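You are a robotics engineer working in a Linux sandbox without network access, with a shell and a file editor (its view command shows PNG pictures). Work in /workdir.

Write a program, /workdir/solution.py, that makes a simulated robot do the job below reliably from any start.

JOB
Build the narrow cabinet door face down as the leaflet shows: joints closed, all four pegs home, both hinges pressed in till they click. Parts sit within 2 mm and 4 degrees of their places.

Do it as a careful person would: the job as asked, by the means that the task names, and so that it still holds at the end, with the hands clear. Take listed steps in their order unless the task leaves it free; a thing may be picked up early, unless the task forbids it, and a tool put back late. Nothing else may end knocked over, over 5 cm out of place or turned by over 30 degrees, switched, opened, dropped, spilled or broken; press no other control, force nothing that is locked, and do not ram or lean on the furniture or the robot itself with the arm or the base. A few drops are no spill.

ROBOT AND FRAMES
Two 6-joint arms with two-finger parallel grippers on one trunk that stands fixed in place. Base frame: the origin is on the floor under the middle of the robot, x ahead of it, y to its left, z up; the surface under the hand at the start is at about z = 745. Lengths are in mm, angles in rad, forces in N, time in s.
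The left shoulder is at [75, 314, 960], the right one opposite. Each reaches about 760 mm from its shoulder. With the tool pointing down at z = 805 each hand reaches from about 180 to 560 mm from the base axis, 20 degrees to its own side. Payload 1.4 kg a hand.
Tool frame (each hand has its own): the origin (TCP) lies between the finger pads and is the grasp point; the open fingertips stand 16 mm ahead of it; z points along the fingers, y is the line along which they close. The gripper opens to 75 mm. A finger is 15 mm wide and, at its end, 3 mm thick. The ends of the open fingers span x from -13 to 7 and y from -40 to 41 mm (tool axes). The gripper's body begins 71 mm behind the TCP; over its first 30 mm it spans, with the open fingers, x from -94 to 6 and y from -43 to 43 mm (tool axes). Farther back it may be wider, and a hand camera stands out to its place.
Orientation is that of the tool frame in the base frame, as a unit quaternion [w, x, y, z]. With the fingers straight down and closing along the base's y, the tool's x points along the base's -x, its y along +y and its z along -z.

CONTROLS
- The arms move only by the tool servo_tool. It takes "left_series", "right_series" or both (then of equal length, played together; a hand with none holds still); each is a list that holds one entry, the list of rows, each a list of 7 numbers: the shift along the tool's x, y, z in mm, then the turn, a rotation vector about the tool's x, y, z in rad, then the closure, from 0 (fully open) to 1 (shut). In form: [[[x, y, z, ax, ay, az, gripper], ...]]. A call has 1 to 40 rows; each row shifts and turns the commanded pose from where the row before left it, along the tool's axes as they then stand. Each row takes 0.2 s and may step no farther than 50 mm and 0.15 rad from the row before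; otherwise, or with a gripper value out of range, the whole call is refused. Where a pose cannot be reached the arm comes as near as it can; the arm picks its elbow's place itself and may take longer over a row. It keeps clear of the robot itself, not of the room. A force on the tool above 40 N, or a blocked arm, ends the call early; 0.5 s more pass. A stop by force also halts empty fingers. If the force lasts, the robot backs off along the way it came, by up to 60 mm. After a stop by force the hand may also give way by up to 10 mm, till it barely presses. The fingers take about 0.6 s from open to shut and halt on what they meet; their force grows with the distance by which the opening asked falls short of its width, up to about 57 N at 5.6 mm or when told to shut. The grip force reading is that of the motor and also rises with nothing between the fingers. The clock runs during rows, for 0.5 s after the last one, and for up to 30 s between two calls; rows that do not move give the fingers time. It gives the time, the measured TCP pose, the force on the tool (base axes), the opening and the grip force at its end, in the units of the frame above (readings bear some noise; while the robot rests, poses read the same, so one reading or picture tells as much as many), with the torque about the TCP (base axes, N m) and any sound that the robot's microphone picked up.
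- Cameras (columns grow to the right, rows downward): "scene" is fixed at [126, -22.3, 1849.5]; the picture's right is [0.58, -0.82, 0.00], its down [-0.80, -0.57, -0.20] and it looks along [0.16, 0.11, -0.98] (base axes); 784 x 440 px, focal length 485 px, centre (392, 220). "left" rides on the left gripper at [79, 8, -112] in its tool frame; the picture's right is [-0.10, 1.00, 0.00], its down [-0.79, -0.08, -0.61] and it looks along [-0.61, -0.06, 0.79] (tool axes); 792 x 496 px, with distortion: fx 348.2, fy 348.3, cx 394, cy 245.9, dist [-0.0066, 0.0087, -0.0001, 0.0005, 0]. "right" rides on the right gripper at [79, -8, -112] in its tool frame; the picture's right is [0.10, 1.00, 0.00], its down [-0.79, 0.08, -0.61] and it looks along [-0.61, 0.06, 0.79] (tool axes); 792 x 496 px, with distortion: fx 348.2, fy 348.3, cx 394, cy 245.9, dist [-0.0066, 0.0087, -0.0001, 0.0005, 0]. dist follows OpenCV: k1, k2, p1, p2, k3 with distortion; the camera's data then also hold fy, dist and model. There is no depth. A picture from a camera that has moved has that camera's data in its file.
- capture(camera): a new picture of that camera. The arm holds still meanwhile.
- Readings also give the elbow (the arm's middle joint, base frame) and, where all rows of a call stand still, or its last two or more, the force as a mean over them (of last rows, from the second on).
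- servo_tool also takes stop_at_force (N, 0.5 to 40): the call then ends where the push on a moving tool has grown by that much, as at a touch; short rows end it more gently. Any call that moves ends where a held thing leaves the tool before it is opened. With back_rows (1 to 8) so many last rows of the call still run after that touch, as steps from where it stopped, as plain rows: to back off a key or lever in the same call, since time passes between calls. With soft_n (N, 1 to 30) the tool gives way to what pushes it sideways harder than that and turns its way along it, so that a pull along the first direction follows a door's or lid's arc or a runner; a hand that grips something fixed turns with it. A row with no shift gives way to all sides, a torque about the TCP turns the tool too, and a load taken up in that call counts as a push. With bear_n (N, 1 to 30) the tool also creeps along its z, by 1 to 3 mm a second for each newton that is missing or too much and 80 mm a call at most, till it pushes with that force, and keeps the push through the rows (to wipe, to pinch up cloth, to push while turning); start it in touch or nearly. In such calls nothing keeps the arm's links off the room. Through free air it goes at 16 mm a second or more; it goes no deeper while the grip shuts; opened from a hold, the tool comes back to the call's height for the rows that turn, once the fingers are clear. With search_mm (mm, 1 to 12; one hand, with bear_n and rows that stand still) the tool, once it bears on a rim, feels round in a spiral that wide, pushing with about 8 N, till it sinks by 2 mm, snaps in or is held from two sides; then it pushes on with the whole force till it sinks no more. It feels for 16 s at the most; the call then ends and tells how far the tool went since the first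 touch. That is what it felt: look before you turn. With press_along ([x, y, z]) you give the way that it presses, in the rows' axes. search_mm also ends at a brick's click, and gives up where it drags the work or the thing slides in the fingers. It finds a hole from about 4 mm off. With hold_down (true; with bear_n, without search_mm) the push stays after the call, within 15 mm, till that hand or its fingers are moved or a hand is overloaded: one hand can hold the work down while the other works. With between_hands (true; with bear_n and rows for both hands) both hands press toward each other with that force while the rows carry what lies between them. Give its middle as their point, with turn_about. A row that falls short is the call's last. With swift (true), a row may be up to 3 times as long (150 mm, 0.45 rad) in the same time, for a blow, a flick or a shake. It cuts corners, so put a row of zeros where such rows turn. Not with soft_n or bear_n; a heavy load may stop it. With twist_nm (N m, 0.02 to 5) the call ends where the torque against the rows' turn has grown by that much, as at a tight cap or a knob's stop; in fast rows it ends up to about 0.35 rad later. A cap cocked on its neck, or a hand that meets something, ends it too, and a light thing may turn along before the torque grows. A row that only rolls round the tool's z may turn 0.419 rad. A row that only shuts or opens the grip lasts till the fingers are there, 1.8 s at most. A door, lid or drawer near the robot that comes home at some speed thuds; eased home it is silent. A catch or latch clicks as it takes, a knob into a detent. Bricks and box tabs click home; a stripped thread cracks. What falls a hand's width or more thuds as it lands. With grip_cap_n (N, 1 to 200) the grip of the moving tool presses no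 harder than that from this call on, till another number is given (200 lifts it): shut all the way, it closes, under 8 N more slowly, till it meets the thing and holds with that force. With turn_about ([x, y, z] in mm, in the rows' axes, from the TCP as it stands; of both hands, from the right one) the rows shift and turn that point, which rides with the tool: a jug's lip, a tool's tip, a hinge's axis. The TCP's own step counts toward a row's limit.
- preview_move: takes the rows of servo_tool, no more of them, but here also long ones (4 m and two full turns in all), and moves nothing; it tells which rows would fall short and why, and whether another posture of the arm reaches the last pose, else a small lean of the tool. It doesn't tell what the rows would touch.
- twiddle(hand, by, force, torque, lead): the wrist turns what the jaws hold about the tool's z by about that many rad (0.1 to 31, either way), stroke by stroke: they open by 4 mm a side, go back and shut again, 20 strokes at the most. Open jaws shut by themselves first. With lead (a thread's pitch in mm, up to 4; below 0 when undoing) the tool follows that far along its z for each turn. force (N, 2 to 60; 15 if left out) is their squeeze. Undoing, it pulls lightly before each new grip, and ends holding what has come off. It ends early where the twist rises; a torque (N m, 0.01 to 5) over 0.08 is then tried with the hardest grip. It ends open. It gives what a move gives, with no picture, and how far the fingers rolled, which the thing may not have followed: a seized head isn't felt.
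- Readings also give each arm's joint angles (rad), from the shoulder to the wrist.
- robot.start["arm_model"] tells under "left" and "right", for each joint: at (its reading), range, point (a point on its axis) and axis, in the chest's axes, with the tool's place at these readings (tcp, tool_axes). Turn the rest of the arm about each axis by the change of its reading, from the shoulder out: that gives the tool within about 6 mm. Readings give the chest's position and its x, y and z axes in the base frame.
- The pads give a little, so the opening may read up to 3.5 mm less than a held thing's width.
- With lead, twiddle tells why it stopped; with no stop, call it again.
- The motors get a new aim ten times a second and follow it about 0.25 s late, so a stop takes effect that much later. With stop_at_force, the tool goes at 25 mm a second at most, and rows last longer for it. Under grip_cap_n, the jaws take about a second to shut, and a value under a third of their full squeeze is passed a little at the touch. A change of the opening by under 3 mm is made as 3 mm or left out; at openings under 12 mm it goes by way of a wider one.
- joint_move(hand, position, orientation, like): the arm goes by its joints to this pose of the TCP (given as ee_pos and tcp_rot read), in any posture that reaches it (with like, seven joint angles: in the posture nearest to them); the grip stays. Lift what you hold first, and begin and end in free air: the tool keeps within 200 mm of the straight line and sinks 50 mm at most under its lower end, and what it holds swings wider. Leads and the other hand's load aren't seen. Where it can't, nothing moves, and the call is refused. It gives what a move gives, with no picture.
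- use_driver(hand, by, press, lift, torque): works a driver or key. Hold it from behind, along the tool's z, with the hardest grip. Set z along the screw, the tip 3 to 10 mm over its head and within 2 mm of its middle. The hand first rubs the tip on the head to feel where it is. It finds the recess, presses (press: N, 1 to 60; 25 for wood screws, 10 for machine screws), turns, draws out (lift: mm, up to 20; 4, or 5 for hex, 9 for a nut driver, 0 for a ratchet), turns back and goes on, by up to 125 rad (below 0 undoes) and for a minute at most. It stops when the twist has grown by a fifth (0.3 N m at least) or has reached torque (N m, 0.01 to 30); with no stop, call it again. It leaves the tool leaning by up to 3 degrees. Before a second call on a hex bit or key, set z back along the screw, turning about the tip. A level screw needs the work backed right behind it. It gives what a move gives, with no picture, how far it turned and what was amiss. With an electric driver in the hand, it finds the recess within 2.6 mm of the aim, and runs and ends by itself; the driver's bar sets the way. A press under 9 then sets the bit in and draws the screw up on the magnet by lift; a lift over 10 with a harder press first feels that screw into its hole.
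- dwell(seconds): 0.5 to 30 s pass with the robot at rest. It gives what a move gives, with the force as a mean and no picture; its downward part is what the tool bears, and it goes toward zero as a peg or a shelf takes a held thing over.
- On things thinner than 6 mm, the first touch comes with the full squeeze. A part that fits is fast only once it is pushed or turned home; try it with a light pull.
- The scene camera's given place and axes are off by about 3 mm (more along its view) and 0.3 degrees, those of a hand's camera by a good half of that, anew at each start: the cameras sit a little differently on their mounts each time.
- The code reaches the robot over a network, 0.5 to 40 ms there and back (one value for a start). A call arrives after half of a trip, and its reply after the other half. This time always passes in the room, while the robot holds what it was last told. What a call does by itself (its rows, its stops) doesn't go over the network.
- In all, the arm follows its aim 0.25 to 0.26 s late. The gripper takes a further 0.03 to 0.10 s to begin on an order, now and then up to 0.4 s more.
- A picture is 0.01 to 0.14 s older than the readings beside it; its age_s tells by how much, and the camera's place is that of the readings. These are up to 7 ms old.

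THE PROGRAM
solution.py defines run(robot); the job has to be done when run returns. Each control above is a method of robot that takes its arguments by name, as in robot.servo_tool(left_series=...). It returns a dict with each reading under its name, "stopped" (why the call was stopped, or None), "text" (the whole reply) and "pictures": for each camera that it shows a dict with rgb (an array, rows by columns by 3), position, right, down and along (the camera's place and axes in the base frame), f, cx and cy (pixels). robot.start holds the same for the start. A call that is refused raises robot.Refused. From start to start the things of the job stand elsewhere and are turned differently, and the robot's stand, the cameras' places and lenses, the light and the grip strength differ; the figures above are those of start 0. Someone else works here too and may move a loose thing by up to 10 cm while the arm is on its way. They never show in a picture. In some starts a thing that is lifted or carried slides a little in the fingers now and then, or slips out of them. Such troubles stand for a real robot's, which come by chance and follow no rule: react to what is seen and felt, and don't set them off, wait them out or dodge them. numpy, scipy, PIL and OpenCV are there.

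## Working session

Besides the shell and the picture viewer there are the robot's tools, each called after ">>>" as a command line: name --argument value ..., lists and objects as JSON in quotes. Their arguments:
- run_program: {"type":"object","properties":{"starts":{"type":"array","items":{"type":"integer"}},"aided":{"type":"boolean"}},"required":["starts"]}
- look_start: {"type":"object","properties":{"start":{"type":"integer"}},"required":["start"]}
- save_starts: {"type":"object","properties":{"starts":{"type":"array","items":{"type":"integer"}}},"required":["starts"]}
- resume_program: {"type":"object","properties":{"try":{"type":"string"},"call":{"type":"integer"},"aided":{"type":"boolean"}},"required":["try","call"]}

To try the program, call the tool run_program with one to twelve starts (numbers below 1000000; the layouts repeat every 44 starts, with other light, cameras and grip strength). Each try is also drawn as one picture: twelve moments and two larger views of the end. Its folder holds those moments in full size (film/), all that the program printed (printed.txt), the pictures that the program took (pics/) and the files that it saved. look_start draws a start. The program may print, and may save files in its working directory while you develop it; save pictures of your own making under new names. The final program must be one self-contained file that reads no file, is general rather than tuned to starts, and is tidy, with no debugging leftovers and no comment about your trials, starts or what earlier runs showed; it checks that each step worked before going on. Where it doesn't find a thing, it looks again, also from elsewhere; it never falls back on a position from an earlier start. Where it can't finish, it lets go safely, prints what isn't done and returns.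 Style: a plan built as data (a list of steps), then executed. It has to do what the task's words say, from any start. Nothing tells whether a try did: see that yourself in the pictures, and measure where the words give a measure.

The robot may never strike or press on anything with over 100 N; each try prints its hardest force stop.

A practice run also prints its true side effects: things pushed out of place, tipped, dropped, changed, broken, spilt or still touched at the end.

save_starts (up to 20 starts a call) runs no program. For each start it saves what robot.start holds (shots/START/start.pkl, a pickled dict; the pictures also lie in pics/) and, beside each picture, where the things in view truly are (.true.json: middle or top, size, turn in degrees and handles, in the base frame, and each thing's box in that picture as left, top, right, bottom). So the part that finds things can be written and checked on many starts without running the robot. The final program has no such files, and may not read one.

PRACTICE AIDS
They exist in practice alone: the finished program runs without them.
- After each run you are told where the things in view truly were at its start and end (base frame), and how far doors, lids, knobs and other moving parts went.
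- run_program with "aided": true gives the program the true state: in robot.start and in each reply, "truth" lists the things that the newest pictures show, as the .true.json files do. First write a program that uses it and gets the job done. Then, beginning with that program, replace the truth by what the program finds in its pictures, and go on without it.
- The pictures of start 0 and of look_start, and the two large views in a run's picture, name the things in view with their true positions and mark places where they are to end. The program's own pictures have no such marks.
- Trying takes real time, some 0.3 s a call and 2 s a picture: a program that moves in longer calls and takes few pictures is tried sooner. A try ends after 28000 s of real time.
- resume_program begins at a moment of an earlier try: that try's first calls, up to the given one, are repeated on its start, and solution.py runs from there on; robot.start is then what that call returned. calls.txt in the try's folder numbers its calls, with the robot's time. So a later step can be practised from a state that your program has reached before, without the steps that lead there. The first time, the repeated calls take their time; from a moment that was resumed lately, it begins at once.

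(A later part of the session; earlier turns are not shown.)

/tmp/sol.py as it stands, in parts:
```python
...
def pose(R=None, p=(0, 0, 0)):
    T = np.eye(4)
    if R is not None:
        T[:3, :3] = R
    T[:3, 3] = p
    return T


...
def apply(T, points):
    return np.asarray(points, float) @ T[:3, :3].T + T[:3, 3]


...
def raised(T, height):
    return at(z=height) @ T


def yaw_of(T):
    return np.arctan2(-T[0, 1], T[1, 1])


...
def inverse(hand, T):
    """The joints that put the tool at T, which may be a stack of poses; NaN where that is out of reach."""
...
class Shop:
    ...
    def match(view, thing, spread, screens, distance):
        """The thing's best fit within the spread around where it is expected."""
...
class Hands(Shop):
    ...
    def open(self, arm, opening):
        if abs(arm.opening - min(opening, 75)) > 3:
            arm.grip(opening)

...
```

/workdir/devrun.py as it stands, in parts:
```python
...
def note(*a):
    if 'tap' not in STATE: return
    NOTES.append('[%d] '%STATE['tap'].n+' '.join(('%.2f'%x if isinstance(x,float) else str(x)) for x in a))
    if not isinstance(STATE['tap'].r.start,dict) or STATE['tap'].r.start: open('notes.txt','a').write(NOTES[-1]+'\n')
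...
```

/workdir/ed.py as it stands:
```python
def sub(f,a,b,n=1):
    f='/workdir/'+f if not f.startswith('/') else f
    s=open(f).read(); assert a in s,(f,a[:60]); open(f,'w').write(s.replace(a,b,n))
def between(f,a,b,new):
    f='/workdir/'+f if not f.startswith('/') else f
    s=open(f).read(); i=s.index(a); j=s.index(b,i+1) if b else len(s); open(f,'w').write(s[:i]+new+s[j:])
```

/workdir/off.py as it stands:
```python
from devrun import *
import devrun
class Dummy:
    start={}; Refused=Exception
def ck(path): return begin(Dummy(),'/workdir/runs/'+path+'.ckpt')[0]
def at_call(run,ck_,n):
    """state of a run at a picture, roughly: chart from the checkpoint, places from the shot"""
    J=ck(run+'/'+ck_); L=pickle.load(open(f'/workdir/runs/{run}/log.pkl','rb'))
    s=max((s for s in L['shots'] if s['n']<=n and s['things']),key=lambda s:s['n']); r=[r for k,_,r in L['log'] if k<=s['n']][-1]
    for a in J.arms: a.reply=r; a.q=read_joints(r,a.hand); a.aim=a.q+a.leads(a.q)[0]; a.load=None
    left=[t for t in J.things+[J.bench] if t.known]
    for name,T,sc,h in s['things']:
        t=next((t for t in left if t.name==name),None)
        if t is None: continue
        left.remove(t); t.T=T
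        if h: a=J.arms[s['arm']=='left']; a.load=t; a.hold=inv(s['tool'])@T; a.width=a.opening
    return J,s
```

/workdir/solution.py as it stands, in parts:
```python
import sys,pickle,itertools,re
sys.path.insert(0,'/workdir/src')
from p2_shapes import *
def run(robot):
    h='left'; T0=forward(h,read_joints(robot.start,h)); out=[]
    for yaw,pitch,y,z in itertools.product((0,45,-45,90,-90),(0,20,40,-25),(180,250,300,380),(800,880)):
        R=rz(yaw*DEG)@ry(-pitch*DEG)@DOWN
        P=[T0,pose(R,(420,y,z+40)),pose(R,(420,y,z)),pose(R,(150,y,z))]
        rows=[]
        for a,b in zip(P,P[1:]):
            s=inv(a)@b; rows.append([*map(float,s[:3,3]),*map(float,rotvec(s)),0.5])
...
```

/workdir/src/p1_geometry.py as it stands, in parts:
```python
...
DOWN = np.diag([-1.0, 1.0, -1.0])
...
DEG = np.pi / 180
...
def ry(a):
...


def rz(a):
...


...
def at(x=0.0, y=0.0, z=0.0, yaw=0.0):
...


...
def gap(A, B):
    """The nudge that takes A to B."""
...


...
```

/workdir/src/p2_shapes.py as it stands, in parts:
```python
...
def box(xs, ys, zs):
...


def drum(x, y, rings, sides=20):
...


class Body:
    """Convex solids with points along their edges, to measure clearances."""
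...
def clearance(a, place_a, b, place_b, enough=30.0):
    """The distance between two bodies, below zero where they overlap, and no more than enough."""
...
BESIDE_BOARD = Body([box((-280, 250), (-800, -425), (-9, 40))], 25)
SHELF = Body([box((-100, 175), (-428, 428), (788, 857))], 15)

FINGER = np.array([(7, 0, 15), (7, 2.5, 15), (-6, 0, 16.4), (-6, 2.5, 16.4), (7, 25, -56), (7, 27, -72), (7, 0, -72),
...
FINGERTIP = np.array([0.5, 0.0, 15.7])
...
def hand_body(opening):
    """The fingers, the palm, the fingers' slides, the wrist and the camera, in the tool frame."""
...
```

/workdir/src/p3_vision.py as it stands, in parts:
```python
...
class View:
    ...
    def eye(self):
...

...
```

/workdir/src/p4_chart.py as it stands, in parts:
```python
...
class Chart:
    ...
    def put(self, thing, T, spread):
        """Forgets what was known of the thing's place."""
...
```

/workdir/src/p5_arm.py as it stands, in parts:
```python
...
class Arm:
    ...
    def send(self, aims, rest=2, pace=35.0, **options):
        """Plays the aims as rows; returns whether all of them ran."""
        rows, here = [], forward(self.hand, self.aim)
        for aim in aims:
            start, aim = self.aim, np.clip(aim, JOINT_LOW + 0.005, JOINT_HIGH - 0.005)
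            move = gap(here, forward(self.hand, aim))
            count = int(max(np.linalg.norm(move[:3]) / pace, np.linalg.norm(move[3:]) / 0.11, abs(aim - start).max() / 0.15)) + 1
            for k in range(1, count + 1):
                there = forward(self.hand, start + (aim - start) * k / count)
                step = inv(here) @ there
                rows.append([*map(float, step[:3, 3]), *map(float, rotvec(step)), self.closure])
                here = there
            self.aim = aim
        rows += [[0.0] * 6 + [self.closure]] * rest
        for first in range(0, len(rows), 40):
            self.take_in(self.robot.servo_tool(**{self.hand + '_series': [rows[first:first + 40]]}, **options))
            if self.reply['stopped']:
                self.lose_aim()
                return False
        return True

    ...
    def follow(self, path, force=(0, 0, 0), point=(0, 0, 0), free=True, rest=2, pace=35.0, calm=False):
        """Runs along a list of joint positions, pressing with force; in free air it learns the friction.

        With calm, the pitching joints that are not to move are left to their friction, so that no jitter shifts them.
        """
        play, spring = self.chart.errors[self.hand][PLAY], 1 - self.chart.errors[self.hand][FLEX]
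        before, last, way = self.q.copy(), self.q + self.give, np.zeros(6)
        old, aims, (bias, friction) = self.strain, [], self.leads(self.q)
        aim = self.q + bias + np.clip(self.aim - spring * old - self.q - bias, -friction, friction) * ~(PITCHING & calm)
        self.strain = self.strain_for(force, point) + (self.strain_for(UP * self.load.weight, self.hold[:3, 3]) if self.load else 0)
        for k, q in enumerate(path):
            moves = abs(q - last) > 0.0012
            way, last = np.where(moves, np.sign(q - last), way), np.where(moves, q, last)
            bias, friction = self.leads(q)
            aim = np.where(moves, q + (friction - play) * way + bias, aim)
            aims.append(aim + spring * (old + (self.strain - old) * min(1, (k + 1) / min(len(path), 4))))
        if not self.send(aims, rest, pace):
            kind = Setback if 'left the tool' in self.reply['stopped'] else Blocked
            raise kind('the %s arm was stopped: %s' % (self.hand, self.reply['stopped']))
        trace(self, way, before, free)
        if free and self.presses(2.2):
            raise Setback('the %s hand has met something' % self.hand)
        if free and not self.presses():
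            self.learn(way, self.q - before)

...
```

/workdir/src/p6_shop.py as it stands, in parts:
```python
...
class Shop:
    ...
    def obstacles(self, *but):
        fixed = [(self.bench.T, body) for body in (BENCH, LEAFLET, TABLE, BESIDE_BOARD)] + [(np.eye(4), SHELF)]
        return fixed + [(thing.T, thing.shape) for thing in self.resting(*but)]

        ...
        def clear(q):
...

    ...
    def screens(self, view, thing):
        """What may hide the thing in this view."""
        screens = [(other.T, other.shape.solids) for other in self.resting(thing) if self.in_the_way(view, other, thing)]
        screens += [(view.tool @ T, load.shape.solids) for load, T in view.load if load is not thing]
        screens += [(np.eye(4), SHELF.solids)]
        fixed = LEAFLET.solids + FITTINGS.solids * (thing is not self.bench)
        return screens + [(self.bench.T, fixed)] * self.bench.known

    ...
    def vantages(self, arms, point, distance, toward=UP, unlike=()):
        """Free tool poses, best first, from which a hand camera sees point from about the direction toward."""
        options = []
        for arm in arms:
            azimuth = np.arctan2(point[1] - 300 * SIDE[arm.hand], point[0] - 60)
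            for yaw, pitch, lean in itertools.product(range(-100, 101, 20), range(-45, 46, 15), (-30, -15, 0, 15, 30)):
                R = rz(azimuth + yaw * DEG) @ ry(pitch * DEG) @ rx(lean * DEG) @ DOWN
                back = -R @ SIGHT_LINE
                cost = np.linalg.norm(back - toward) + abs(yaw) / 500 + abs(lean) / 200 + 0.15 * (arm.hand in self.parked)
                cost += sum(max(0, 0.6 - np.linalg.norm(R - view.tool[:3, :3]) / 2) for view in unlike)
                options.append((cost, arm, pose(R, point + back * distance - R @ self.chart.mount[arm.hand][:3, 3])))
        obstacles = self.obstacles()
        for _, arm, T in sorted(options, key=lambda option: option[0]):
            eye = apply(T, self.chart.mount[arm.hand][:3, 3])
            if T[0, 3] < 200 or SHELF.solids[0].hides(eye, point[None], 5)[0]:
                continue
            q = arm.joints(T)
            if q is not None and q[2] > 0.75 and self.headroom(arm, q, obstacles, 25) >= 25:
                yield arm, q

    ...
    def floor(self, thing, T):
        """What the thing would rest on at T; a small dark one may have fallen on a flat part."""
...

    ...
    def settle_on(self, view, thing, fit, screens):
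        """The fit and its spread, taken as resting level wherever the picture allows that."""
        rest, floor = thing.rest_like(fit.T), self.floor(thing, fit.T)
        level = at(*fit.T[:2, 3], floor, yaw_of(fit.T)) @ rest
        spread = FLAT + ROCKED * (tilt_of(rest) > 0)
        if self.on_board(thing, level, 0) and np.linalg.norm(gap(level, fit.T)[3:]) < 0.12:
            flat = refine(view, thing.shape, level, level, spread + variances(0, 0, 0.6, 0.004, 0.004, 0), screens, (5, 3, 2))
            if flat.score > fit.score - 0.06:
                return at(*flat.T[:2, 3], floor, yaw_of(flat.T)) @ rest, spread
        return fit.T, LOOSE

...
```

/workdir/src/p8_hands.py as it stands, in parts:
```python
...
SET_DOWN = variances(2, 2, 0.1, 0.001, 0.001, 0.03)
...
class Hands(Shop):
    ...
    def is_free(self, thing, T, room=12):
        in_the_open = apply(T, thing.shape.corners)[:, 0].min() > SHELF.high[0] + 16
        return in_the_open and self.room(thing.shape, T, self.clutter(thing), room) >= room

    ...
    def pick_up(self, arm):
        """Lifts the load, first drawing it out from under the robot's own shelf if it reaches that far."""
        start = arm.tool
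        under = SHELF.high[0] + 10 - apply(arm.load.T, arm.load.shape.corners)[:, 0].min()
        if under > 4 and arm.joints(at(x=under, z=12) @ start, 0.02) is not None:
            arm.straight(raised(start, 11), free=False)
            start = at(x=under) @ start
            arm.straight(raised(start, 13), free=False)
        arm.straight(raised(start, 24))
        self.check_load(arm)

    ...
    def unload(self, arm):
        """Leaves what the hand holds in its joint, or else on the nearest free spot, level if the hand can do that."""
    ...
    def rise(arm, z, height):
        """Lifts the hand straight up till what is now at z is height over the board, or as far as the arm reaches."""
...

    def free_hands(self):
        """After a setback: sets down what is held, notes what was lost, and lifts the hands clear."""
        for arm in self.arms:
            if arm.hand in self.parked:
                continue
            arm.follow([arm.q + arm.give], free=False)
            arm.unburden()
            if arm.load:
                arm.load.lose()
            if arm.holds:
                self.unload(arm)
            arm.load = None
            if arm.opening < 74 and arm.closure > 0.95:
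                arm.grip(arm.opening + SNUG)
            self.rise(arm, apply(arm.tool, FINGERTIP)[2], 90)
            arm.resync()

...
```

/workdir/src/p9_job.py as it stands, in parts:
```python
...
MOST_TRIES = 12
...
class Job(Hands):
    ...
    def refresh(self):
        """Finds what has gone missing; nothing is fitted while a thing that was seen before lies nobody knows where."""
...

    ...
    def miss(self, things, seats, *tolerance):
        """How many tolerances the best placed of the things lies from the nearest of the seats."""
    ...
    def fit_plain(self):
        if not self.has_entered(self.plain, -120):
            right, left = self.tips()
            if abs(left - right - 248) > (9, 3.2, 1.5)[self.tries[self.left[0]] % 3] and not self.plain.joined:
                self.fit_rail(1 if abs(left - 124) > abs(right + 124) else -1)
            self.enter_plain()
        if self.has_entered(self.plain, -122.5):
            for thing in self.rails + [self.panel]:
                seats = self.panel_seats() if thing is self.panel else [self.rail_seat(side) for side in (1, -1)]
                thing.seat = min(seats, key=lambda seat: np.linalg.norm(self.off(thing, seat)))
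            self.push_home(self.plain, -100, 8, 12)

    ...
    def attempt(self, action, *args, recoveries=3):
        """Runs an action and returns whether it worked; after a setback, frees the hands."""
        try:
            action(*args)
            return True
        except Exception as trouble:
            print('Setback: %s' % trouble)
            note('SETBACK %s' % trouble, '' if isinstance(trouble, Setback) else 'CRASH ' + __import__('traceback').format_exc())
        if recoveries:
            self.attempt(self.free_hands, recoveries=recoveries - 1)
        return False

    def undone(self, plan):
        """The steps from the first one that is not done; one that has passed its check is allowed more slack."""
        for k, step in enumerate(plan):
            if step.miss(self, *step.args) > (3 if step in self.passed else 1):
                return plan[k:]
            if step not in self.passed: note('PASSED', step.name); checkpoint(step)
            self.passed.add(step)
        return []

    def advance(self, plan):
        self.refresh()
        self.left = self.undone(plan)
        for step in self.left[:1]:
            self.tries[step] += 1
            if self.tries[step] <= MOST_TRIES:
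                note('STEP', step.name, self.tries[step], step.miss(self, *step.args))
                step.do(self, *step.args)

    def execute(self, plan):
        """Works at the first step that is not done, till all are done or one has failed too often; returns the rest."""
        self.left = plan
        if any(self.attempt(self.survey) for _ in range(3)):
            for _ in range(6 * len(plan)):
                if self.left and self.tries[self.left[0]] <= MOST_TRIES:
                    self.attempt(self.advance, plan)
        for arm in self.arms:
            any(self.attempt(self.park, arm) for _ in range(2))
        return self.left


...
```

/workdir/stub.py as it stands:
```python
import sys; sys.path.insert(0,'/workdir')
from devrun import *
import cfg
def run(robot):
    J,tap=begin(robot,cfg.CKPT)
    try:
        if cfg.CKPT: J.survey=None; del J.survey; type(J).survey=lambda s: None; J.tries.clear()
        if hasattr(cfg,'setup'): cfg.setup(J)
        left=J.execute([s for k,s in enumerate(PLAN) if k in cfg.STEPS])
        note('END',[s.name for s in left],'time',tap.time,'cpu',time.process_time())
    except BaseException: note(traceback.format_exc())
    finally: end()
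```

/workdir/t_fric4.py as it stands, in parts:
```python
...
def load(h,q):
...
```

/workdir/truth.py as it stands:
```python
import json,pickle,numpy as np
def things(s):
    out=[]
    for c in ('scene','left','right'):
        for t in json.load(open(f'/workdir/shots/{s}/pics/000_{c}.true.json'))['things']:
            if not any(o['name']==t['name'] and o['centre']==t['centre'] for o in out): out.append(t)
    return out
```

```bash
cd /workdir; cp stub.py solution.py; python3 - <<'EOF'
import sys,pickle,re
sys.path.insert(0,'src')
from p2_shapes import *
np.set_printoptions(precision=0,suppress=True,linewidth=200)
out=pickle.load(open('runs/041_start93/prev.pkl','rb'))
ARM=Body([drum(70,300,[(45,857),(45,1010)],12)],15)
for yaw,pitch,y,z,t in out:
    m=re.search(r'row 3: ([^;]*); short by ([\d.]+) mm and ([\d.]+)',t)
    if 'row 2' in t or 'row 1' in t: print(yaw,pitch,y,z,'early'); continue
    if not m: continue
    if 'body' not in m.group(1): continue
    x=150+float(m.group(2)); T=pose(rz(yaw*DEG)@ry(-pitch*DEG)@DOWN,(x,y,z)); q=inverse('left',T)
    print(yaw,pitch,y,z,'x',x,m.group(3),'shelf %.0f arm %.0f'%(clearance(hand_body(37),T,SHELF,np.eye(4),99),clearance(hand_body(37),T,ARM,np.eye(4),99)),'cam',apply(T,(79,8,-112)),np.round(q[1:4],2).tolist())
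EOF
```

```text
0 0 180 800 x 171.0 0.0 shelf -11 arm 48 cam [ 92. 188. 912.] [0.01, 2.61, 0.51]
0 0 250 800 x 206.0 0.0 shelf 24 arm 0 cam [127. 258. 912.] [0.01, 2.61, 0.51]
0 0 250 880 x 208.0 0.0 shelf 26 arm 2 cam [129. 258. 992.] [-0.21, 2.42, 0.93]
0 0 300 800 x 217.0 0.0 shelf 35 arm 4 cam [138. 308. 912.] [0.03, 2.6, 0.52]
0 0 300 880 x 222.0 0.0 shelf 40 arm 9 cam [143. 308. 992.] [-0.17, 2.39, 0.92]
0 0 380 800 x 171.0 0.0 shelf -11 arm 9 cam [ 92. 388. 912.] [-0.07, 2.7, 0.52]
0 20 180 800 x 216.0 0.0 shelf -2 arm 49 cam [103. 188. 878.] [-0.12, 2.72, 0.27]
0 20 250 800 x 240.0 0.0 shelf -2 arm -5 cam [127. 258. 878.] [-0.2, 2.79, 0.21]
0 20 250 880 x 257.0 0.0 shelf 61 arm 7 cam [144. 258. 958.] [-0.36, 2.52, 0.65]
0 20 300 800 x 242.0 0.0 shelf -2 arm -13 cam [129. 308. 878.] [-0.23, 2.81, 0.21]
0 20 300 880 x 267.0 0.0 shelf 68 arm 10 cam [154. 308. 958.] [-0.35, 2.51, 0.63]
0 20 380 800 x 229.0 0.0 shelf -2 arm 14 cam [116. 388. 878.] [-0.19, 2.78, 0.24]
0 40 180 800 x 322.0 0.0 shelf -14 arm 55 cam [189. 188. 835.] [0.07, 2.71, -0.25]
0 40 250 800 x 322.0 0.0 shelf -14 arm 37 cam [189. 258. 835.] [-0.04, 2.84, -0.34]
0 40 250 880 x 266.0 0.0 shelf 32 arm -5 cam [133. 258. 915.] [-0.68, 2.78, 0.38]
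0 40 300 800 x 322.0 0.0 shelf -14 arm 37 cam [189. 308. 835.] [-0.06, 2.87, -0.36]
0 40 300 880 x 275.0 0.0 shelf 32 arm -5 cam [142. 308. 915.] [-0.69, 2.79, 0.34]
0 40 380 800 x 322.0 0.0 shelf -14 arm 41 cam [189. 388. 835.] [-0.0, 2.79, -0.31]
0 40 380 880 x 160.0 0.0 shelf 7 arm -8 cam [ 27. 388. 915.] [-0.9, 2.78, 1.0]
0 -25 180 800 early
0 -25 180 880 early
0 -25 250 800 early
0 -25 250 880 early
0 -25 300 800 early
0 -25 300 880 early
0 -25 380 800 early
0 -25 380 880 early
45 0 180 800 x 212.0 0.0 shelf 2 arm 86 cam [150. 130. 912.] [0.04, 2.59, 0.52]
45 0 250 800 x 212.0 0.0 shelf 2 arm 46 cam [150. 200. 912.] [-0.03, 2.66, 0.52]
45 0 250 880 x 175.0 0.0 shelf 7 arm 20 cam [113. 200. 992.] [-0.44, 2.57, 1.01]
45 0 300 800 x 212.0 0.0 shelf 2 arm 31 cam [150. 250. 912.] [-0.03, 2.65, 0.52]
45 0 300 880 x 161.0 0.0 shelf 7 arm -5 cam [ 99. 250. 992.] [-0.5, 2.6, 1.04]
45 0 380 800 x 212.0 0.0 shelf 2 arm 16 cam [150. 330. 912.] [0.08, 2.54, 0.52]
45 0 380 880 x 196.0 0.0 shelf 7 arm 4 cam [134. 330. 992.] [-0.2, 2.41, 0.93]
45 20 180 800 x 226.0 0.0 shelf -2 arm 99 cam [141. 106. 878.] [0.01, 2.59, 0.51]
45 20 250 800 x 226.0 0.0 shelf -2 arm 51 cam [141. 176. 878.] [-0.17, 2.75, 0.42]
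45 20 250 880 x 186.0 0.0 shelf 7 arm 26 cam [101. 176. 958.] [-0.57, 2.61, 1.0]
45 20 300 800 x 226.0 0.0 shelf -2 arm 30 cam [141. 226. 878.] [-0.25, 2.82, 0.34]
45 20 300 880 x 184.0 0.0 shelf 7 arm 6 cam [ 99. 226. 958.] [-0.71, 2.67, 0.96]
45 20 380 800 x 226.0 0.0 shelf -2 arm -6 cam [141. 306. 878.] [-0.21, 2.79, 0.22]
45 20 380 880 x 238.0 0.0 shelf 35 arm 5 cam [153. 306. 958.] [-0.39, 2.54, 0.67]
45 40 180 800 x 289.0 0.0 shelf -18 arm 99 cam [190.  92. 835.] [0.22, 2.43, 0.48]
45 40 250 800 x 289.0 0.0 shelf -18 arm 90 cam [190. 162. 835.] [0.04, 2.66, 0.23]
45 40 250 880 x 186.0 0.0 shelf 5 arm 26 cam [ 87. 162. 915.] [-0.48, 2.64, 1.12]
45 40 300 800 x 289.0 0.0 shelf -18 arm 63 cam [190. 212. 835.] [-0.07, 2.79, 0.04]
45 40 300 880 x 190.0 0.0 shelf 7 arm -5 cam [ 91. 212. 915.] [-0.79, 2.75, 1.02]
45 40 380 800 x 289.0 0.0 shelf -18 arm 32 cam [190. 292. 835.] [-0.11, 2.87, -0.22]
45 40 380 880 x 240.0 0.0 shelf 23 arm -5 cam [141. 292. 915.] [-0.73, 2.78, 0.47]
45 -25 180 800 x 201.0 0.0 shelf 3 arm 80 cam [178. 168. 935.] [0.3, 2.48, 0.62]
45 -25 250 800 x 201.0 0.0 shelf 3 arm 48 cam [178. 238. 935.] [0.33, 2.46, 0.71]
45 -25 250 880 early
45 -25 300 800 x 201.0 0.0 shelf 3 arm 26 cam [178. 288. 935.] [0.37, 2.4, 0.77]
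45 -25 300 880 early
45 -25 380 800 x 199.0 0.0 shelf 1 arm 44 cam [176. 368. 935.] [0.47, 2.23, 0.87]
45 -25 380 880 early
-45 0 180 800 x 213.0 0.0 shelf 3 arm 45 cam [163. 242. 912.] [0.16, 2.45, 0.53]
-45 0 180 880 x 167.0 0.0 shelf 7 arm 12 cam [117. 242. 992.] [-0.18, 2.4, 0.93]
-45 0 250 800 x 213.0 0.0 shelf 3 arm 8 cam [163. 312. 912.] [0.03, 2.59, 0.52]
-45 0 250 880 x 181.0 0.0 shelf 7 arm -21 cam [131. 312. 992.] [-0.32, 2.5, 0.96]
-45 0 300 800 x 213.0 0.0 shelf 3 arm 32 cam [163. 362. 912.] [-0.02, 2.65, 0.52]
-45 0 300 880 x 163.0 0.0 shelf 7 arm -4 cam [113. 362. 992.] [-0.49, 2.59, 1.04]
-45 0 380 800 x 213.0 0.0 shelf 2 arm 62 cam [163. 442. 912.] [-0.01, 2.64, 0.51]
-45 0 380 880 x 160.0 0.0 shelf 6 arm 29 cam [110. 442. 992.] [-0.48, 2.59, 1.03]
-45 20 180 800 x 228.0 0.0 shelf -2 arm 12 cam [154. 265. 878.] [-0.11, 2.72, 0.18]
-45 20 180 880 x 221.0 0.0 shelf 24 arm 7 cam [147. 265. 958.] [-0.38, 2.53, 0.64]
-45 20 250 800 x 228.0 0.0 shelf -2 arm 7 cam [154. 335. 878.] [-0.24, 2.81, 0.26]
-45 20 250 880 x 201.0 0.0 shelf 9 arm -12 cam [127. 335. 958.] [-0.62, 2.64, 0.81]
-45 20 300 800 x 228.0 0.0 shelf -2 arm 32 cam [154. 385. 878.] [-0.24, 2.81, 0.34]
-45 20 300 880 x 181.0 0.0 shelf 7 arm 3 cam [107. 385. 958.] [-0.73, 2.67, 0.97]
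-45 20 380 800 x 228.0 0.0 shelf 1 arm 71 cam [154. 465. 878.] [-0.09, 2.69, 0.45]
-45 20 380 880 x 165.0 0.0 shelf 7 arm 32 cam [ 91. 465. 958.] [-0.53, 2.59, 1.08]
-45 40 180 800 x 276.0 0.0 shelf -25 arm 24 cam [188. 279. 835.] [-0.11, 2.9, -0.3]
-45 40 180 880 x 229.0 0.0 shelf 27 arm -11 cam [141. 279. 915.] [-0.72, 2.79, 0.39]
-45 40 250 800 x 275.0 0.0 shelf -26 arm 40 cam [187. 349. 835.] [-0.18, 2.91, -0.12]
-45 40 250 880 x 199.0 0.0 shelf 12 arm -14 cam [111. 349. 915.] [-1.0, 2.82, 0.79]
-45 40 300 800 x 275.0 0.0 shelf -26 arm 53 cam [187. 399. 835.] [-0.12, 2.83, 0.06]
-45 40 300 880 x 189.0 0.0 shelf 6 arm -6 cam [101. 399. 915.] [-0.8, 2.75, 1.03]
-45 40 380 800 x 240.0 0.0 shelf -6 arm 79 cam [152. 479. 835.] [0.01, 2.68, 0.46]
-45 -25 180 800 early
-45 -25 180 880 early
-45 -25 250 800 x 201.0 0.0 shelf 3 arm 28 cam [189. 273. 935.] [0.43, 2.3, 0.84]
-45 -25 250 880 early
-45 -25 300 800 x 201.0 0.0 shelf 2 arm 26 cam [189. 323. 935.] [0.37, 2.4, 0.77]
-45 -25 300 880 early
-45 -25 380 800 x 201.0 0.0 shelf 3 arm 58 cam [189. 403. 935.] [0.31, 2.48, 0.67]
-45 -25 380 880 early
90 0 180 800 x 228.0 0.0 shelf 7 arm 61 cam [220. 101. 912.] [-0.03, 2.66, 0.52]
90 0 250 800 x 228.0 0.0 shelf 7 arm 61 cam [220. 171. 912.] [-0.1, 2.72, 0.52]
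90 0 250 880 x 193.0 0.0 shelf 7 arm 30 cam [185. 171. 992.] [-0.51, 2.6, 1.05]
90 0 300 800 x 228.0 0.0 shelf 7 arm 61 cam [220. 221. 912.] [-0.08, 2.7, 0.52]
90 0 300 880 x 193.0 0.0 shelf 7 arm 29 cam [185. 221. 992.] [-0.48, 2.59, 1.03]
90 0 380 800 x 228.0 0.0 shelf 7 arm 67 cam [220. 301. 912.] [0.06, 2.57, 0.52]
90 20 250 800 x 229.0 0.0 shelf 6 arm 62 cam [221. 137. 878.] [-0.02, 2.63, 0.67]
90 20 300 800 x 229.0 0.0 shelf 6 arm 61 cam [221. 187. 878.] [-0.1, 2.69, 0.58]
90 20 300 880 x 193.0 0.0 shelf 6 arm 30 cam [185. 187. 958.] [-0.5, 2.58, 1.11]
90 20 380 800 x 229.0 0.0 shelf 6 arm 61 cam [221. 267. 878.] [-0.1, 2.7, 0.42]
90 20 380 880 x 164.0 0.0 shelf 7 arm 12 cam [156. 267. 958.] [-0.65, 2.64, 0.96]
90 40 180 800 early
90 40 180 880 early
90 40 380 800 x 228.0 0.0 shelf 5 arm 61 cam [220. 247. 835.] [-0.06, 2.75, 0.42]
90 40 380 880 x 168.0 0.0 shelf 7 arm 6 cam [160. 247. 915.] [-0.65, 2.71, 1.04]
90 -25 180 800 x 229.0 0.0 shelf 6 arm 62 cam [221. 156. 935.] [0.07, 2.78, 0.27]
90 -25 180 880 x 164.0 0.0 shelf 6 arm 1 cam [ 156.  156. 1015.] [-0.63, 2.79, 0.93]
90 -25 250 800 x 229.0 0.0 shelf 6 arm 62 cam [221. 226. 935.] [0.15, 2.68, 0.46]
90 -25 250 880 x 185.0 0.0 shelf 6 arm 21 cam [ 177.  226. 1015.] [-0.33, 2.66, 1.01]
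90 -25 300 800 x 229.0 0.0 shelf 6 arm 62 cam [221. 276. 935.] [0.24, 2.57, 0.58]
90 -25 300 880 x 185.0 0.0 shelf 6 arm 22 cam [ 177.  276. 1015.] [-0.16, 2.55, 1.05]
90 -25 380 800 x 229.0 0.0 shelf 6 arm 72 cam [221. 356. 935.] [0.41, 2.32, 0.75]
-90 0 180 800 x 229.0 0.0 shelf 7 arm 82 cam [237. 259. 912.] [0.15, 2.46, 0.53]
-90 0 250 800 x 229.0 0.0 shelf 7 arm 62 cam [237. 329. 912.] [0.0, 2.62, 0.51]
-90 0 250 880 x 175.0 0.0 shelf 7 arm 20 cam [183. 329. 992.] [-0.43, 2.56, 1.01]
-90 0 300 800 x 229.0 0.0 shelf 7 arm 62 cam [237. 379. 912.] [-0.07, 2.69, 0.52]
-90 0 300 880 x 190.0 0.0 shelf 7 arm 26 cam [198. 379. 992.] [-0.49, 2.59, 1.04]
-90 0 380 800 x 229.0 0.0 shelf 7 arm 62 cam [237. 459. 912.] [-0.08, 2.7, 0.52]
-90 0 380 880 x 193.0 0.0 shelf 7 arm 29 cam [201. 459. 992.] [-0.49, 2.59, 1.04]
-90 20 180 800 x 229.0 0.0 shelf 6 arm 66 cam [237. 293. 878.] [-0.05, 2.65, 0.35]
-90 20 250 800 x 229.0 0.0 shelf 6 arm 62 cam [237. 363. 878.] [-0.12, 2.71, 0.48]
-90 20 250 880 x 185.0 0.0 shelf 7 arm 22 cam [193. 363. 958.] [-0.57, 2.61, 1.01]
-90 20 300 800 x 229.0 0.0 shelf 6 arm 61 cam [237. 413. 878.] [-0.1, 2.69, 0.58]
-90 20 300 880 x 193.0 0.0 shelf 7 arm 30 cam [201. 413. 958.] [-0.5, 2.58, 1.11]
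-90 40 180 800 x 228.0 0.0 shelf 5 arm 60 cam [236. 313. 835.] [-0.08, 2.78, 0.22]
-90 40 250 800 x 228.0 0.0 shelf 5 arm 60 cam [236. 383. 835.] [-0.01, 2.7, 0.56]
-90 40 250 880 x 183.0 0.0 shelf 7 arm 20 cam [191. 383. 915.] [-0.47, 2.63, 1.14]
-90 -25 180 800 x 229.0 0.0 shelf 6 arm 88 cam [237. 204. 935.] [0.5, 2.17, 0.83]
-90 -25 250 800 x 229.0 0.0 shelf 6 arm 66 cam [237. 274. 935.] [0.35, 2.42, 0.69]
-90 -25 300 800 x 229.0 0.0 shelf 6 arm 62 cam [237. 324. 935.] [0.24, 2.57, 0.58]
-90 -25 300 880 x 182.0 0.0 shelf 6 arm 19 cam [ 190.  324. 1015.] [-0.17, 2.56, 1.06]
-90 -25 380 800 x 229.0 0.0 shelf 6 arm 62 cam [237. 404. 935.] [0.11, 2.74, 0.38]
-90 -25 380 880 x 176.0 0.0 shelf 6 arm 13 cam [ 184.  404. 1015.] [-0.46, 2.73, 0.99]
```

```bash
cd /workdir; python3 - <<'EOF'
import glob,re,collections
tot=collections.Counter(); sl=collections.Counter()
for f in sorted(glob.glob('runs/0[2-4]*/notes.txt')):
    last=None; out=[]
    for l in open(f):
        m=re.match(r'\[(\d+)\] took (\w+( stile)?)',l)
        if m: last=(m.group(2),int(m.group(1))); tot[last[0]]+=1
        if 'SETBACK' in l and ('left the tool' in l or 'not safe' in l) and last:
            n=int(re.match(r'\[(\d+)\]',l).group(1)); out.append('%s%s+%d'%(last[0],'' if 'left the' in l else '(slid)',n-last[1])); sl[last[0]]+='left the' in l
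    if out: print(f.split('/')[1],out)
print(tot,sl)
EOF
```

```text
025_start41 ['hinge+3', 'hinge(slid)+14']
025_start42 ['hinge(slid)+18', 'hinge(slid)+23', 'hinge(slid)+26']
032_start38 ['peg+3']
032_start9 ['rail+3']
037_start14 ['rail+3', 'rail+1']
037_start29 ['rail+3']
037_start38 ['rail+1', 'hinge+1']
038_start23 ['hinge+5', 'hinge+3']
040_start106 ['rail+3', 'hinge+3', 'hinge+3']
040_start112 ['hinge+3']
040_start114 ['rail+3', 'rail+3', 'hinge+1']
040_start121 ['panel+3', 'panel+3', 'hinge(slid)+2']
040_start123 ['plain stile+3']
040_start90 ['hinge(slid)+2', 'hinge(slid)+78']
Counter({'hinge': 130, 'peg': 109, 'rail': 107, 'plain stile': 55, 'panel': 49}) Counter({'hinge': 8, 'rail': 8, 'panel': 2, 'peg': 1, 'plain stile': 1})
```

```bash
cd /workdir; for s in 90 96 103 106 107 114 116 120 121; do echo == $s; grep -e SETBACK -e END -e CRASH runs/040_start$s/notes.txt | cut -c1-120; grep -e gauge\  -e slid runs/040_start$s/notes.txt | cut -c1-100| tail -3;  done; cat t_plan.py
```

```text
== 90
[607] SETBACK the hinge is not safe in the hand 
[705] SETBACK the hinge is not safe in the hand 
[826] END [] time 1314.20 cpu 169.12
[800] slid -2.00 1.70 {1: np.float64(-0.33712843766822154), -1: np.float64(1.4618734375427174)}
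[824] gauge 5.06 -2.34 [0.57 0.57] True
[824] slid -1.76 3.42 {1: np.float64(-0.33712843766822154), -1: np.float64(1.0867972582737755)}
== 96
[733] END [] time 1237.80 cpu 150.16
[698] slid 4.50 7.04 {1: np.float64(0.5994462205668096), -1: 0.0}
[731] gauge 3.54 -2.54 [0.54 0.54] True
[731] slid -2.00 2.48 {1: np.float64(0.5994462205668096), -1: np.float64(-0.05736245126921968)}
== 103
[94] SETBACK the rail is not where it was 
[524] SETBACK the hinge does not click 
[693] SETBACK the hinge does not find its hole 
[796] END [] time 1270.30 cpu 172.06
[768] slid -4.50 4.38 {1: 0.0, -1: np.float64(-0.10630558458004291)}
[794] gauge -0.12 1.98 [0.02 0.02] True
[794] slid 2.00 1.96 {1: np.float64(-0.019470662442061526), -1: np.float64(-0.10630558458004291)}
== 106
[65] SETBACK the rail is not where it was 
[142] SETBACK the right arm was stopped: stopped in row 16 (right hand): the held thing left the tool; the commanded pos
[349] SETBACK the peg is not where it was 
[576] SETBACK the right arm was stopped: stopped in row 33 (right hand): the held thing left the tool; the commanded pos
[688] SETBACK the left arm was stopped: stopped in row 8 (left hand): the held thing left the tool; the commanded pose i
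[836] END [] time 1430.30 cpu 203.13
[801] slid -4.50 11.66 {1: 0.0, -1: np.float64(1.0113145248533062)}
[834] gauge -7.91 1.64 [0.36 0.36] True
[834] slid 2.00 3.02 {1: np.float64(1.3805013058148772), -1: np.float64(1.0113145248533062)}
== 107
[830] END [] time 1362.90 cpu 156.50
[803] slid 4.50 4.66 {1: np.float64(-0.646812581909594), -1: 0.0}
[828] gauge 2.54 -2.25 [0.25 0.25] True
[828] slid -2.00 1.88 {1: np.float64(-0.646812581909594), -1: np.float64(-0.3766144418434443)}
== 114
[77] SETBACK the left arm was stopped: stopped in row 14 (left hand): the held thing left the tool; the commanded pose i
[146] SETBACK the right arm was stopped: stopped in row 6 (right hand): the held thing left the tool; the commanded pose
[647] SETBACK the left arm was stopped: stopped in row 6 (left hand): the held thing left the tool; the commanded pose i
[768] END [] time 1297.00 cpu 209.24
[734] slid -4.50 4.57 {1: 0.0, -1: np.float64(-0.8668161247514279)}
[766] gauge -2.51 2.60 [-0.6 -0.6] True
[766] slid 2.00 1.68 {1: np.float64(-0.9264821501013099), -1: np.float64(-0.8668161247514279)}
== 116
[733] END [] time 1148.10 cpu 185.05
[706] slid 2.00 1.87 {1: np.float64(-1.746397203682366), -1: np.float64(0.628594848907591)}
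[731] gauge -6.40 -1.89 [0.28 0.28] True
[731] slid -1.61 2.14 {1: np.float64(-1.746397203682366), -1: np.float64(0.250694604782689)}
== 120
[601] END [] time 1012.70 cpu 133.52
[574] slid 4.50 4.32 {1: np.float64(-0.5287732776315597), -1: 0.0}
[599] gauge 3.36 -1.44 [-0.56 -0.56] True
[599] slid -2.00 1.93 {1: np.float64(-0.5287732776315597), -1: np.float64(0.49550601564005237)}
== 121
[183] SETBACK the right arm was stopped: stopped in row 9 (right hand): the held thing left the tool; the commanded pose
[198] SETBACK the panel is not where it was 
[220] SETBACK the right arm was stopped: stopped in row 6 (right hand): the held thing left the tool; the commanded pose
[656] SETBACK the hinge is not safe in the hand 
[760] SETBACK the hinge does not find its hole 
[875] END [] time 1453.00 cpu 217.52
[846] slid -4.50 5.02 {1: 0.0, -1: np.float64(0.2583294624286685)}
[873] gauge -2.88 1.74 [0.26 0.26] True
[873] slid 2.00 1.68 {1: np.float64(-0.056615663932689575), -1: np.float64(0.2583294624286685)}
"""plans every layout with the true places, teleporting"""
import sys,time
from off import *
from truth import things
from dev import start_of
class R:
    def __init__(s,st): s.start=st
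def setup(s):
    J=Job(R(start_of(s))); T=things(s); S=variances(1,1,1,.01,.01,.01)
    bench=[np.array(t['centre'])+(d,0,0) for t in T for k,d in (('layout',13),('bored',0),('leaflet',-150)) if k in t['name']][0]; B=at(bench[0],bench[1],754)
    J.chart.put(J.bench,B,S); J.bench.known=True; J.chart.put(J.bored,B@at(5),S); J.bored.known=True
    for key,ths in (('plain',[J.plain]),('panel',[J.panel]),('rail',J.rails),('hinge',J.hinges)):
        for th,t in zip(ths,[t for t in T if key in t['name']]): J.chart.put(th,truth_pose(t),S); th.known=True
    for p,(x,y) in zip(J.pegs,PEG_STORE): J.chart.put(p,B@at(x,y),S); p.known=True
    return J
def go(J,th,goals,final=None):
    if not th.known: return '?'
    out=''
    for k in range(5):
        c,a,g,tg,fin=J.choose(th,goals,3)
        if a is None: out+='FAIL(%s t%d y%d)'%(J.in_door(th.T)[:2,3].round(),tilt_of(th.T)/DEG,yaw_of(th.T)/DEG); tg=goals[0]; break
        out+=a.hand[0]
        if fin: out+='%d'%(np.arccos(-(tg[-1].T@g.T)[2,2])/DEG); break
        th.T=tg[1].T
    th.T=(final or tg[-1]).T; th.joined=True; return out
def near(J,c,seat): return min([t for t in c if not t.joined],key=lambda t:np.linalg.norm(J.off(t,seat)[:2]) if t.known else 1e9)
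for s in map(int,sys.argv[1:] if __name__=="__main__" else []):
    J=setup(s); t=time.process_time(); out=[]
    for side in (1,-1):
        seat=J.rail_seat(side); out.append(go(J,near(J,J.rails,seat),[[seat.moved(-32,-2*side),seat]]))
    out.append(go(J,J.panel,[[Place(J.bored,at(x,0,0,yaw)) for x in (-110,-72)] for yaw in (0,np.pi)],Place(J.bored,at(-50))))
    out.append(go(J,J.plain,[[Place(J.bored,at(x,0,0,np.pi)) for x in (-132,-122)]],Place(J.bored,at(-100,0,0,np.pi)))); out.append('|')
    if not J.plain.known: J.chart.put(J.plain,J.bored.T@at(-100,0,0,np.pi),np.eye(6)); J.plain.known=True
    for step in PLAN[5:9]:
        seat=J.peg_seat(*step.args); goals=[[Place(seat.base,seat.offset@at(z=z,yaw=yaw*DEG)) for z in (20,0)] for yaw in range(0,360,15)]
        out.append(go(J,min([p for p in J.pegs if not p.joined],key=lambda p:J.choose(p,goals,3)[0]),goals))
    out.append('|')
    for side in (1,-1):
        seat=J.hinge_seat(side); goals=[[seat.moved(z=15),seat]]
        out.append(go(J,min([p for p in J.hinges if not p.joined],key=lambda p:J.choose(p,goals,3)[0] if p.known else 1e9),goals))
    print(s,J.bench.T[:2,3],' '.join(out),'%.0fs'%(time.process_time()-t),flush=True)
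```

```bash
cd /workdir; python3 - <<'EOF'
from ed import sub,between
sub('src/p2_shapes.py',"SHELF = Body([box((-100, 175), (-428, 428), (788, 857))], 15)\n",
"SHELF = box((-100, 175), (-428, 428), (788, 857))\nROBOT = Body([box((-100, 180), (-428, 428), (788, 863))] + [drum(70, y, [(58, 863), (58, 1010)], 10) for y in (-300, 300)], 15)\n")
sub('src/p6_shop.py',"[(np.eye(4), SHELF)]\n","[(np.eye(4), ROBOT)]\n")
sub('src/p6_shop.py',"screens += [(np.eye(4), SHELF.solids)]","screens += [(np.eye(4), [SHELF])]")
sub('src/p6_shop.py',"SHELF.solids[0].hides","SHELF.hides")
sub('src/p8_hands.py',"> SHELF.high[0] + 16","> ROBOT.high[0] + 11")
sub('src/p8_hands.py',"under = SHELF.high[0] + 10 -","under = ROBOT.high[0] + 5 -")
sub('src/p5_arm.py',"            if self.reply['stopped']:\n","            if self.reply['stopped'] or 'out of reach' in self.reply['text']:\n")
sub('src/p5_arm.py',"""            kind = Setback if 'left the tool' in self.reply['stopped'] else Blocked
            raise kind('the %s arm was stopped: %s' % (self.hand, self.reply['stopped']))
""","""            reason = self.reply['stopped'] or 'the pose is out of reach'
            raise (Setback if 'left the tool' in reason else Blocked)('the %s arm was stopped: %s' % (self.hand, reason))
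""")
sub('src/p6_shop.py',"np.linalg.norm(gap(level, fit.T)[3:]) < 0.12","np.linalg.norm(gap(level, fit.T)[3:]) < 0.3")
sub('src/p8_hands.py','''    def free_hands(self):
        """After a setback: sets down what is held, notes what was lost, and lifts the hands clear."""
''','''    def fallen(self, thing):
        """Takes a thing that has left the hand to lie right below."""
        T = at(yaw=yaw_of(thing.T)) if thing.shape.bright else pose(thing.T[:3, :3])
        T[:2, 3] = thing.T[:2, 3]
        self.chart.put(thing, raised(T, self.floor(thing, T) - apply(T, thing.shape.corners)[:, 2].min()), SET_DOWN)

    def free_hands(self, height):
        """After a setback: sets down what is held, notes what was lost, and lifts the hands to a height."""
''')
sub('src/p8_hands.py',"""                self.unload(arm)
            arm.load = None
""","""                self.unload(arm)
            elif arm.load and not arm.load.joined:
                self.fallen(arm.load)
            arm.load = None
""")
sub('src/p8_hands.py',"self.rise(arm, apply(arm.tool, FINGERTIP)[2], 90)","self.rise(arm, apply(arm.tool, FINGERTIP)[2], height)")
between('src/p9_job.py',"        try:\n            action(*args)","    def undone",'''        try:
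            action(*args)
            return True
        except Exception as trouble:
            print('Setback: %s' % trouble)
            note('SETBACK %s' % trouble, '' if isinstance(trouble, Setback) else 'CRASH ' + __import__('traceback').format_exc())
            height = 160 if isinstance(trouble, OutOfReach) else 90
        if recoveries:
            self.attempt(self.free_hands, height, recoveries=recoveries - 1)
        return False

''')
between('src/p9_job.py',"    def advance","    def execute",'''    def advance(self, plan):
        self.tries[self.left[0]] += 1
        self.refresh()
        self.left = self.undone(plan)
        for step in self.left[:1]:
            if self.tries[step] < MOST_TRIES:
                note('STEP', step.name, self.tries[step], step.miss(self, *step.args))
                step.do(self, *step.args)

''')
sub('src/p9_job.py',"self.tries[self.left[0]] <= MOST_TRIES","self.tries[self.left[0]] < MOST_TRIES")
sub('src/p9_job.py',"(9, 3.2, 1.5)[self.tries","(3.2, 1.5, 9)[self.tries")
EOF
grep -n "SHELF" src/*.py *.py | grep -v solution | cut -c1-140; sed -n '/def attempt/,/^Step/p' src/p9_job.py; cat ed.py; cat src/p4_chart.py
```

```text
src/p2_shapes.py:164:SHELF = box((-100, 175), (-428, 428), (788, 857))
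src/p6_shop.py:200:        screens += [(np.eye(4), [SHELF])]
src/p6_shop.py:332:            if T[0, 3] < 200 or SHELF.hides(eye, point[None], 5)[0]:
t_cov.py:8:    if inpic: print(s['n'],s['arm'],px.round(),v.shows(P)[0],v.shows(P,[(np.eye(4),SHELF.solids)])[0],v.eye.round())
t_hinge.py:13:                scr=[(T2,s2.solids) for s2,T2,_ in items if T2 is not T]+[(np.eye(4),SHELF.solids),(d['bench'],LEAFLET.solids)
    def attempt(self, action, *args, recoveries=3):
        """Runs an action and returns whether it worked; after a setback, frees the hands."""
        try:
            action(*args)
            return True
        except Exception as trouble:
            print('Setback: %s' % trouble)
            note('SETBACK %s' % trouble, '' if isinstance(trouble, Setback) else 'CRASH ' + __import__('traceback').format_exc())
            height = 160 if isinstance(trouble, OutOfReach) else 90
        if recoveries:
            self.attempt(self.free_hands, height, recoveries=recoveries - 1)
        return False

    def undone(self, plan):
        """The steps from the first one that is not done; one that has passed its check is allowed more slack."""
        for k, step in enumerate(plan):
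            if step.miss(self, *step.args) > (3 if step in self.passed else 1):
                return plan[k:]
            if step not in self.passed: note('PASSED', step.name); checkpoint(step)
            self.passed.add(step)
        return []

    def advance(self, plan):
        self.tries[self.left[0]] += 1
        self.refresh()
        self.left = self.undone(plan)
        for step in self.left[:1]:
            if self.tries[step] < MOST_TRIES:
                note('STEP', step.name, self.tries[step], step.miss(self, *step.args))
                step.do(self, *step.args)

    def execute(self, plan):
        """Works at the first step that is not done, till all are done or one has failed too often; returns the rest."""
        self.left = plan
        if any(self.attempt(self.survey) for _ in range(3)):
            for _ in range(6 * len(plan)):
                if self.left and self.tries[self.left[0]] < MOST_TRIES:
                    self.attempt(self.advance, plan)
        for arm in self.arms:
            any(self.attempt(self.park, arm) for _ in range(2))
        return self.left


Step = collections.namedtuple('Step', 'name miss do args')
def sub(f,a,b,n=1):
    f='/workdir/'+f if not f.startswith('/') else f
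    s=open(f).read(); assert a in s,(f,a[:60]); open(f,'w').write(s.replace(a,b,n))
def between(f,a,b,new):
    f='/workdir/'+f if not f.startswith('/') else f
    s=open(f).read(); i=s.index(a); j=s.index(b,i+1) if b else len(s); open(f,'w').write(s[:i]+new+s[j:])
from p3_vision import *
# ---------------------------------------------------------------- where the arms and the things truly are

OFFSETS, WANDER, PLAY, FLEX, SAG, BASE, FLANGE = (slice(6 * k, 6 * k + 6) for k in range(7))
ARM_SIGMA = np.r_[0.02, 0.04, 0.04, 0.05, 0.04, 0.04,
                  0.0007, 0.001, 0.001, 0.0015, 0.0015, 0.0015,
                  [0.003] * 6,
                  0.04, 0.01, 0.02, 0.015, 0.03, 0.03,
                  0.01, 0.02, 0.02, 0.02, 0.01, 0.005,
                  5, 5, 7, 0.015, 0.015, 0.003,
                  2.5, 2.5, 2.5, 0.015, 0.015, 0.02]
AT_EASE = np.zeros((2, 6))
FIT_NOISE = variances(0.12, 0.12, 0.2, 0.002, 0.002, 0.001)


class Chart:
    """A Kalman filter over the errors of both arms and the places of the things that their cameras see."""

    def __init__(self, start):
        self.mount = {hand: sight_mount(start, hand) for hand in SIDE}
        self.errors = {hand: np.zeros(len(ARM_SIGMA)) for hand in SIDE}
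        for errors in self.errors.values():
            errors[PLAY], errors[FLEX] = (-0.003, -0.001, -0.001, -0.001, -0.002, -0.001), (-0.14, -0.026, -0.06, -0.04, -0.11, -0.04)
        self.slots = {hand: np.arange(len(ARM_SIGMA)) + k * len(ARM_SIGMA) for k, hand in enumerate(SIDE)}
        self.P = np.diag(np.tile(ARM_SIGMA, 2) ** 2)
        self.things = []

    def ends(self, hand):
        """The corrections at the arm's foot and at its tool."""
        x, shoulder = self.errors[hand], at(60, 300 * SIDE[hand], 960)
        return nudge(shoulder, x[BASE]) @ inv(shoulder), nudge(np.eye(4), x[FLANGE])

    def frames(self, hand, q, effort=AT_EASE):
        """The true tool and joints, and the joints' loads, at the readings q; effort is each joint's last way and its strain."""
        x, load = self.errors[hand], loads(hand, q)
        true = q + x[OFFSETS] + x[WANDER] + x[PLAY] * effort[0] + x[FLEX] * effort[1] + x[SAG] * load
        foot, flange = self.ends(hand)
        return foot @ forward(hand, true) @ flange, true, load

    def tool(self, hand, q, effort=AT_EASE):
        return self.frames(hand, q, effort)[0]

    def rough_joints(self, hand, T):
        """The readings, but for the sag, at which the tool truly is at T, which may be a stack of poses."""
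        foot, flange = self.ends(hand)
        return inverse(hand, inv(foot) @ T @ inv(flange)) - self.errors[hand][OFFSETS] - self.errors[hand][WANDER]

    def joints(self, hand, T):
        """The joint readings at which the tool truly is at T, or None."""
        q = rough = self.rough_joints(hand, T)
        if np.isnan(q).any():
            return None
        for _ in range(2):
            q = rough - self.errors[hand][SAG] * loads(hand, q)
        return q

    def sensitivity(self, hand, q, effort, point):
        """How a point that rides with the camera moves with each error of the arm."""
        tool, true, load = self.frames(hand, q, effort)
        J = jacobian(hand, true, (point - tool[:3, 3]) @ forward(hand, true)[:3, :3])

        def rigid(origin, R):
            return np.hstack([np.vstack([R, np.zeros((3, 3))]), levers([origin] * 3, R.T, point)])

        return np.hstack([J, J, J * effort[0], J * effort[1], J * load, rigid(links(hand, q)[0], np.eye(3)),
                          rigid(tool, tool[:3, :3])])

    def travelled(self, hand, distance):
        """The part of the error that belongs to a posture fades as the arm leaves it."""
        kept, index = np.exp(-distance / 0.8 - min(0.12, 20 * distance)), self.slots[hand][WANDER]
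        self.errors[hand][WANDER] *= kept
        self.P[index] *= kept
        self.P[:, index] *= kept
        self.P[index, index] += (1 - kept ** 2) * ARM_SIGMA[WANDER] ** 2

    def doubt(self, hand):
        index = self.slots[hand][WANDER]
        self.P[index, index] += (2 * ARM_SIGMA[WANDER]) ** 2

    def put(self, thing, T, spread):
        """Forgets what was known of the thing's place."""
        if thing not in self.things:
            self.things.append(thing)
            self.slots[thing] = len(self.P) + np.arange(6)
            self.P = np.pad(self.P, (0, 6))
        index = self.slots[thing]
        thing.T = T
        self.P[index] = self.P[:, index] = 0
        self.P[np.ix_(index, index)] = spread

    def tie(self, thing, other, spread, offset=np.eye(4)):
        """Puts the thing at an offset from the other one, as uncertain as that and by spread more."""
        self.put(thing, other.T @ offset, spread)
        copy = np.eye(len(self.P))
        copy[np.ix_(self.slots[thing], self.slots[other])] = carried(other.T, thing.T)
        self.P = copy @ self.P @ copy.T

    def loosen(self, thing, spread):
        self.P[np.ix_(self.slots[thing], self.slots[thing])] += spread

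    def jolt(self, things, spread):
        """Allows for the things having moved as one, about the first of them."""
        G = np.zeros((len(self.P), 6))
        for thing in things:
            G[self.slots[thing]] = carried(things[0].T, thing.T)
        self.P += G @ spread @ G.T

    def relation(self, view, thing):
        J = np.zeros((6, len(self.P)))
        J[:, self.slots[view.arm]] = -self.sensitivity(view.arm, view.q, view.effort, thing.T[:3, 3])
        J[:, self.slots[thing]] = np.eye(6)
        return J

    def spread(self, view, thing):
        """The covariance of the thing's place as seen from this view's camera."""
        J = self.relation(view, thing)
        return J @ self.P @ J.T + FIT_NOISE

    def aim(self, view):
        view.tool = self.tool(view.arm, view.q, view.effort)
        view.camera = view.tool @ self.mount[view.arm]

    def surprise(self, view, thing, fit):
        """How many standard deviations the fit lies from what was expected."""
        S = self.spread(view, thing)
        shift = S @ np.linalg.solve(fit.info @ S + np.eye(6), fit.info @ gap(thing.T, fit.T) + fit.pull)
        return np.sqrt(shift @ np.linalg.solve(S, shift))

    def update(self, view, thing, fit):
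        seen, done = inv(view.camera) @ fit.T, np.zeros(len(self.P))
        for _ in range(3):
            J = self.relation(view, thing)
            gain = self.P @ J.T @ np.linalg.inv(fit.info @ (J @ self.P @ J.T + FIT_NOISE) + np.eye(6))
            step = gain @ (fit.info @ (gap(thing.T, view.camera @ seen) + J @ done) + fit.pull) - done
            done += step
            for hand in SIDE:
                self.errors[hand] += step[self.slots[hand]]
            for other in self.things:
                other.T = nudge(other.T, step[self.slots[other]])
            self.aim(view)
        self.P -= gain @ fit.info @ J @ self.P
        self.P = (self.P + self.P.T) / 2
```

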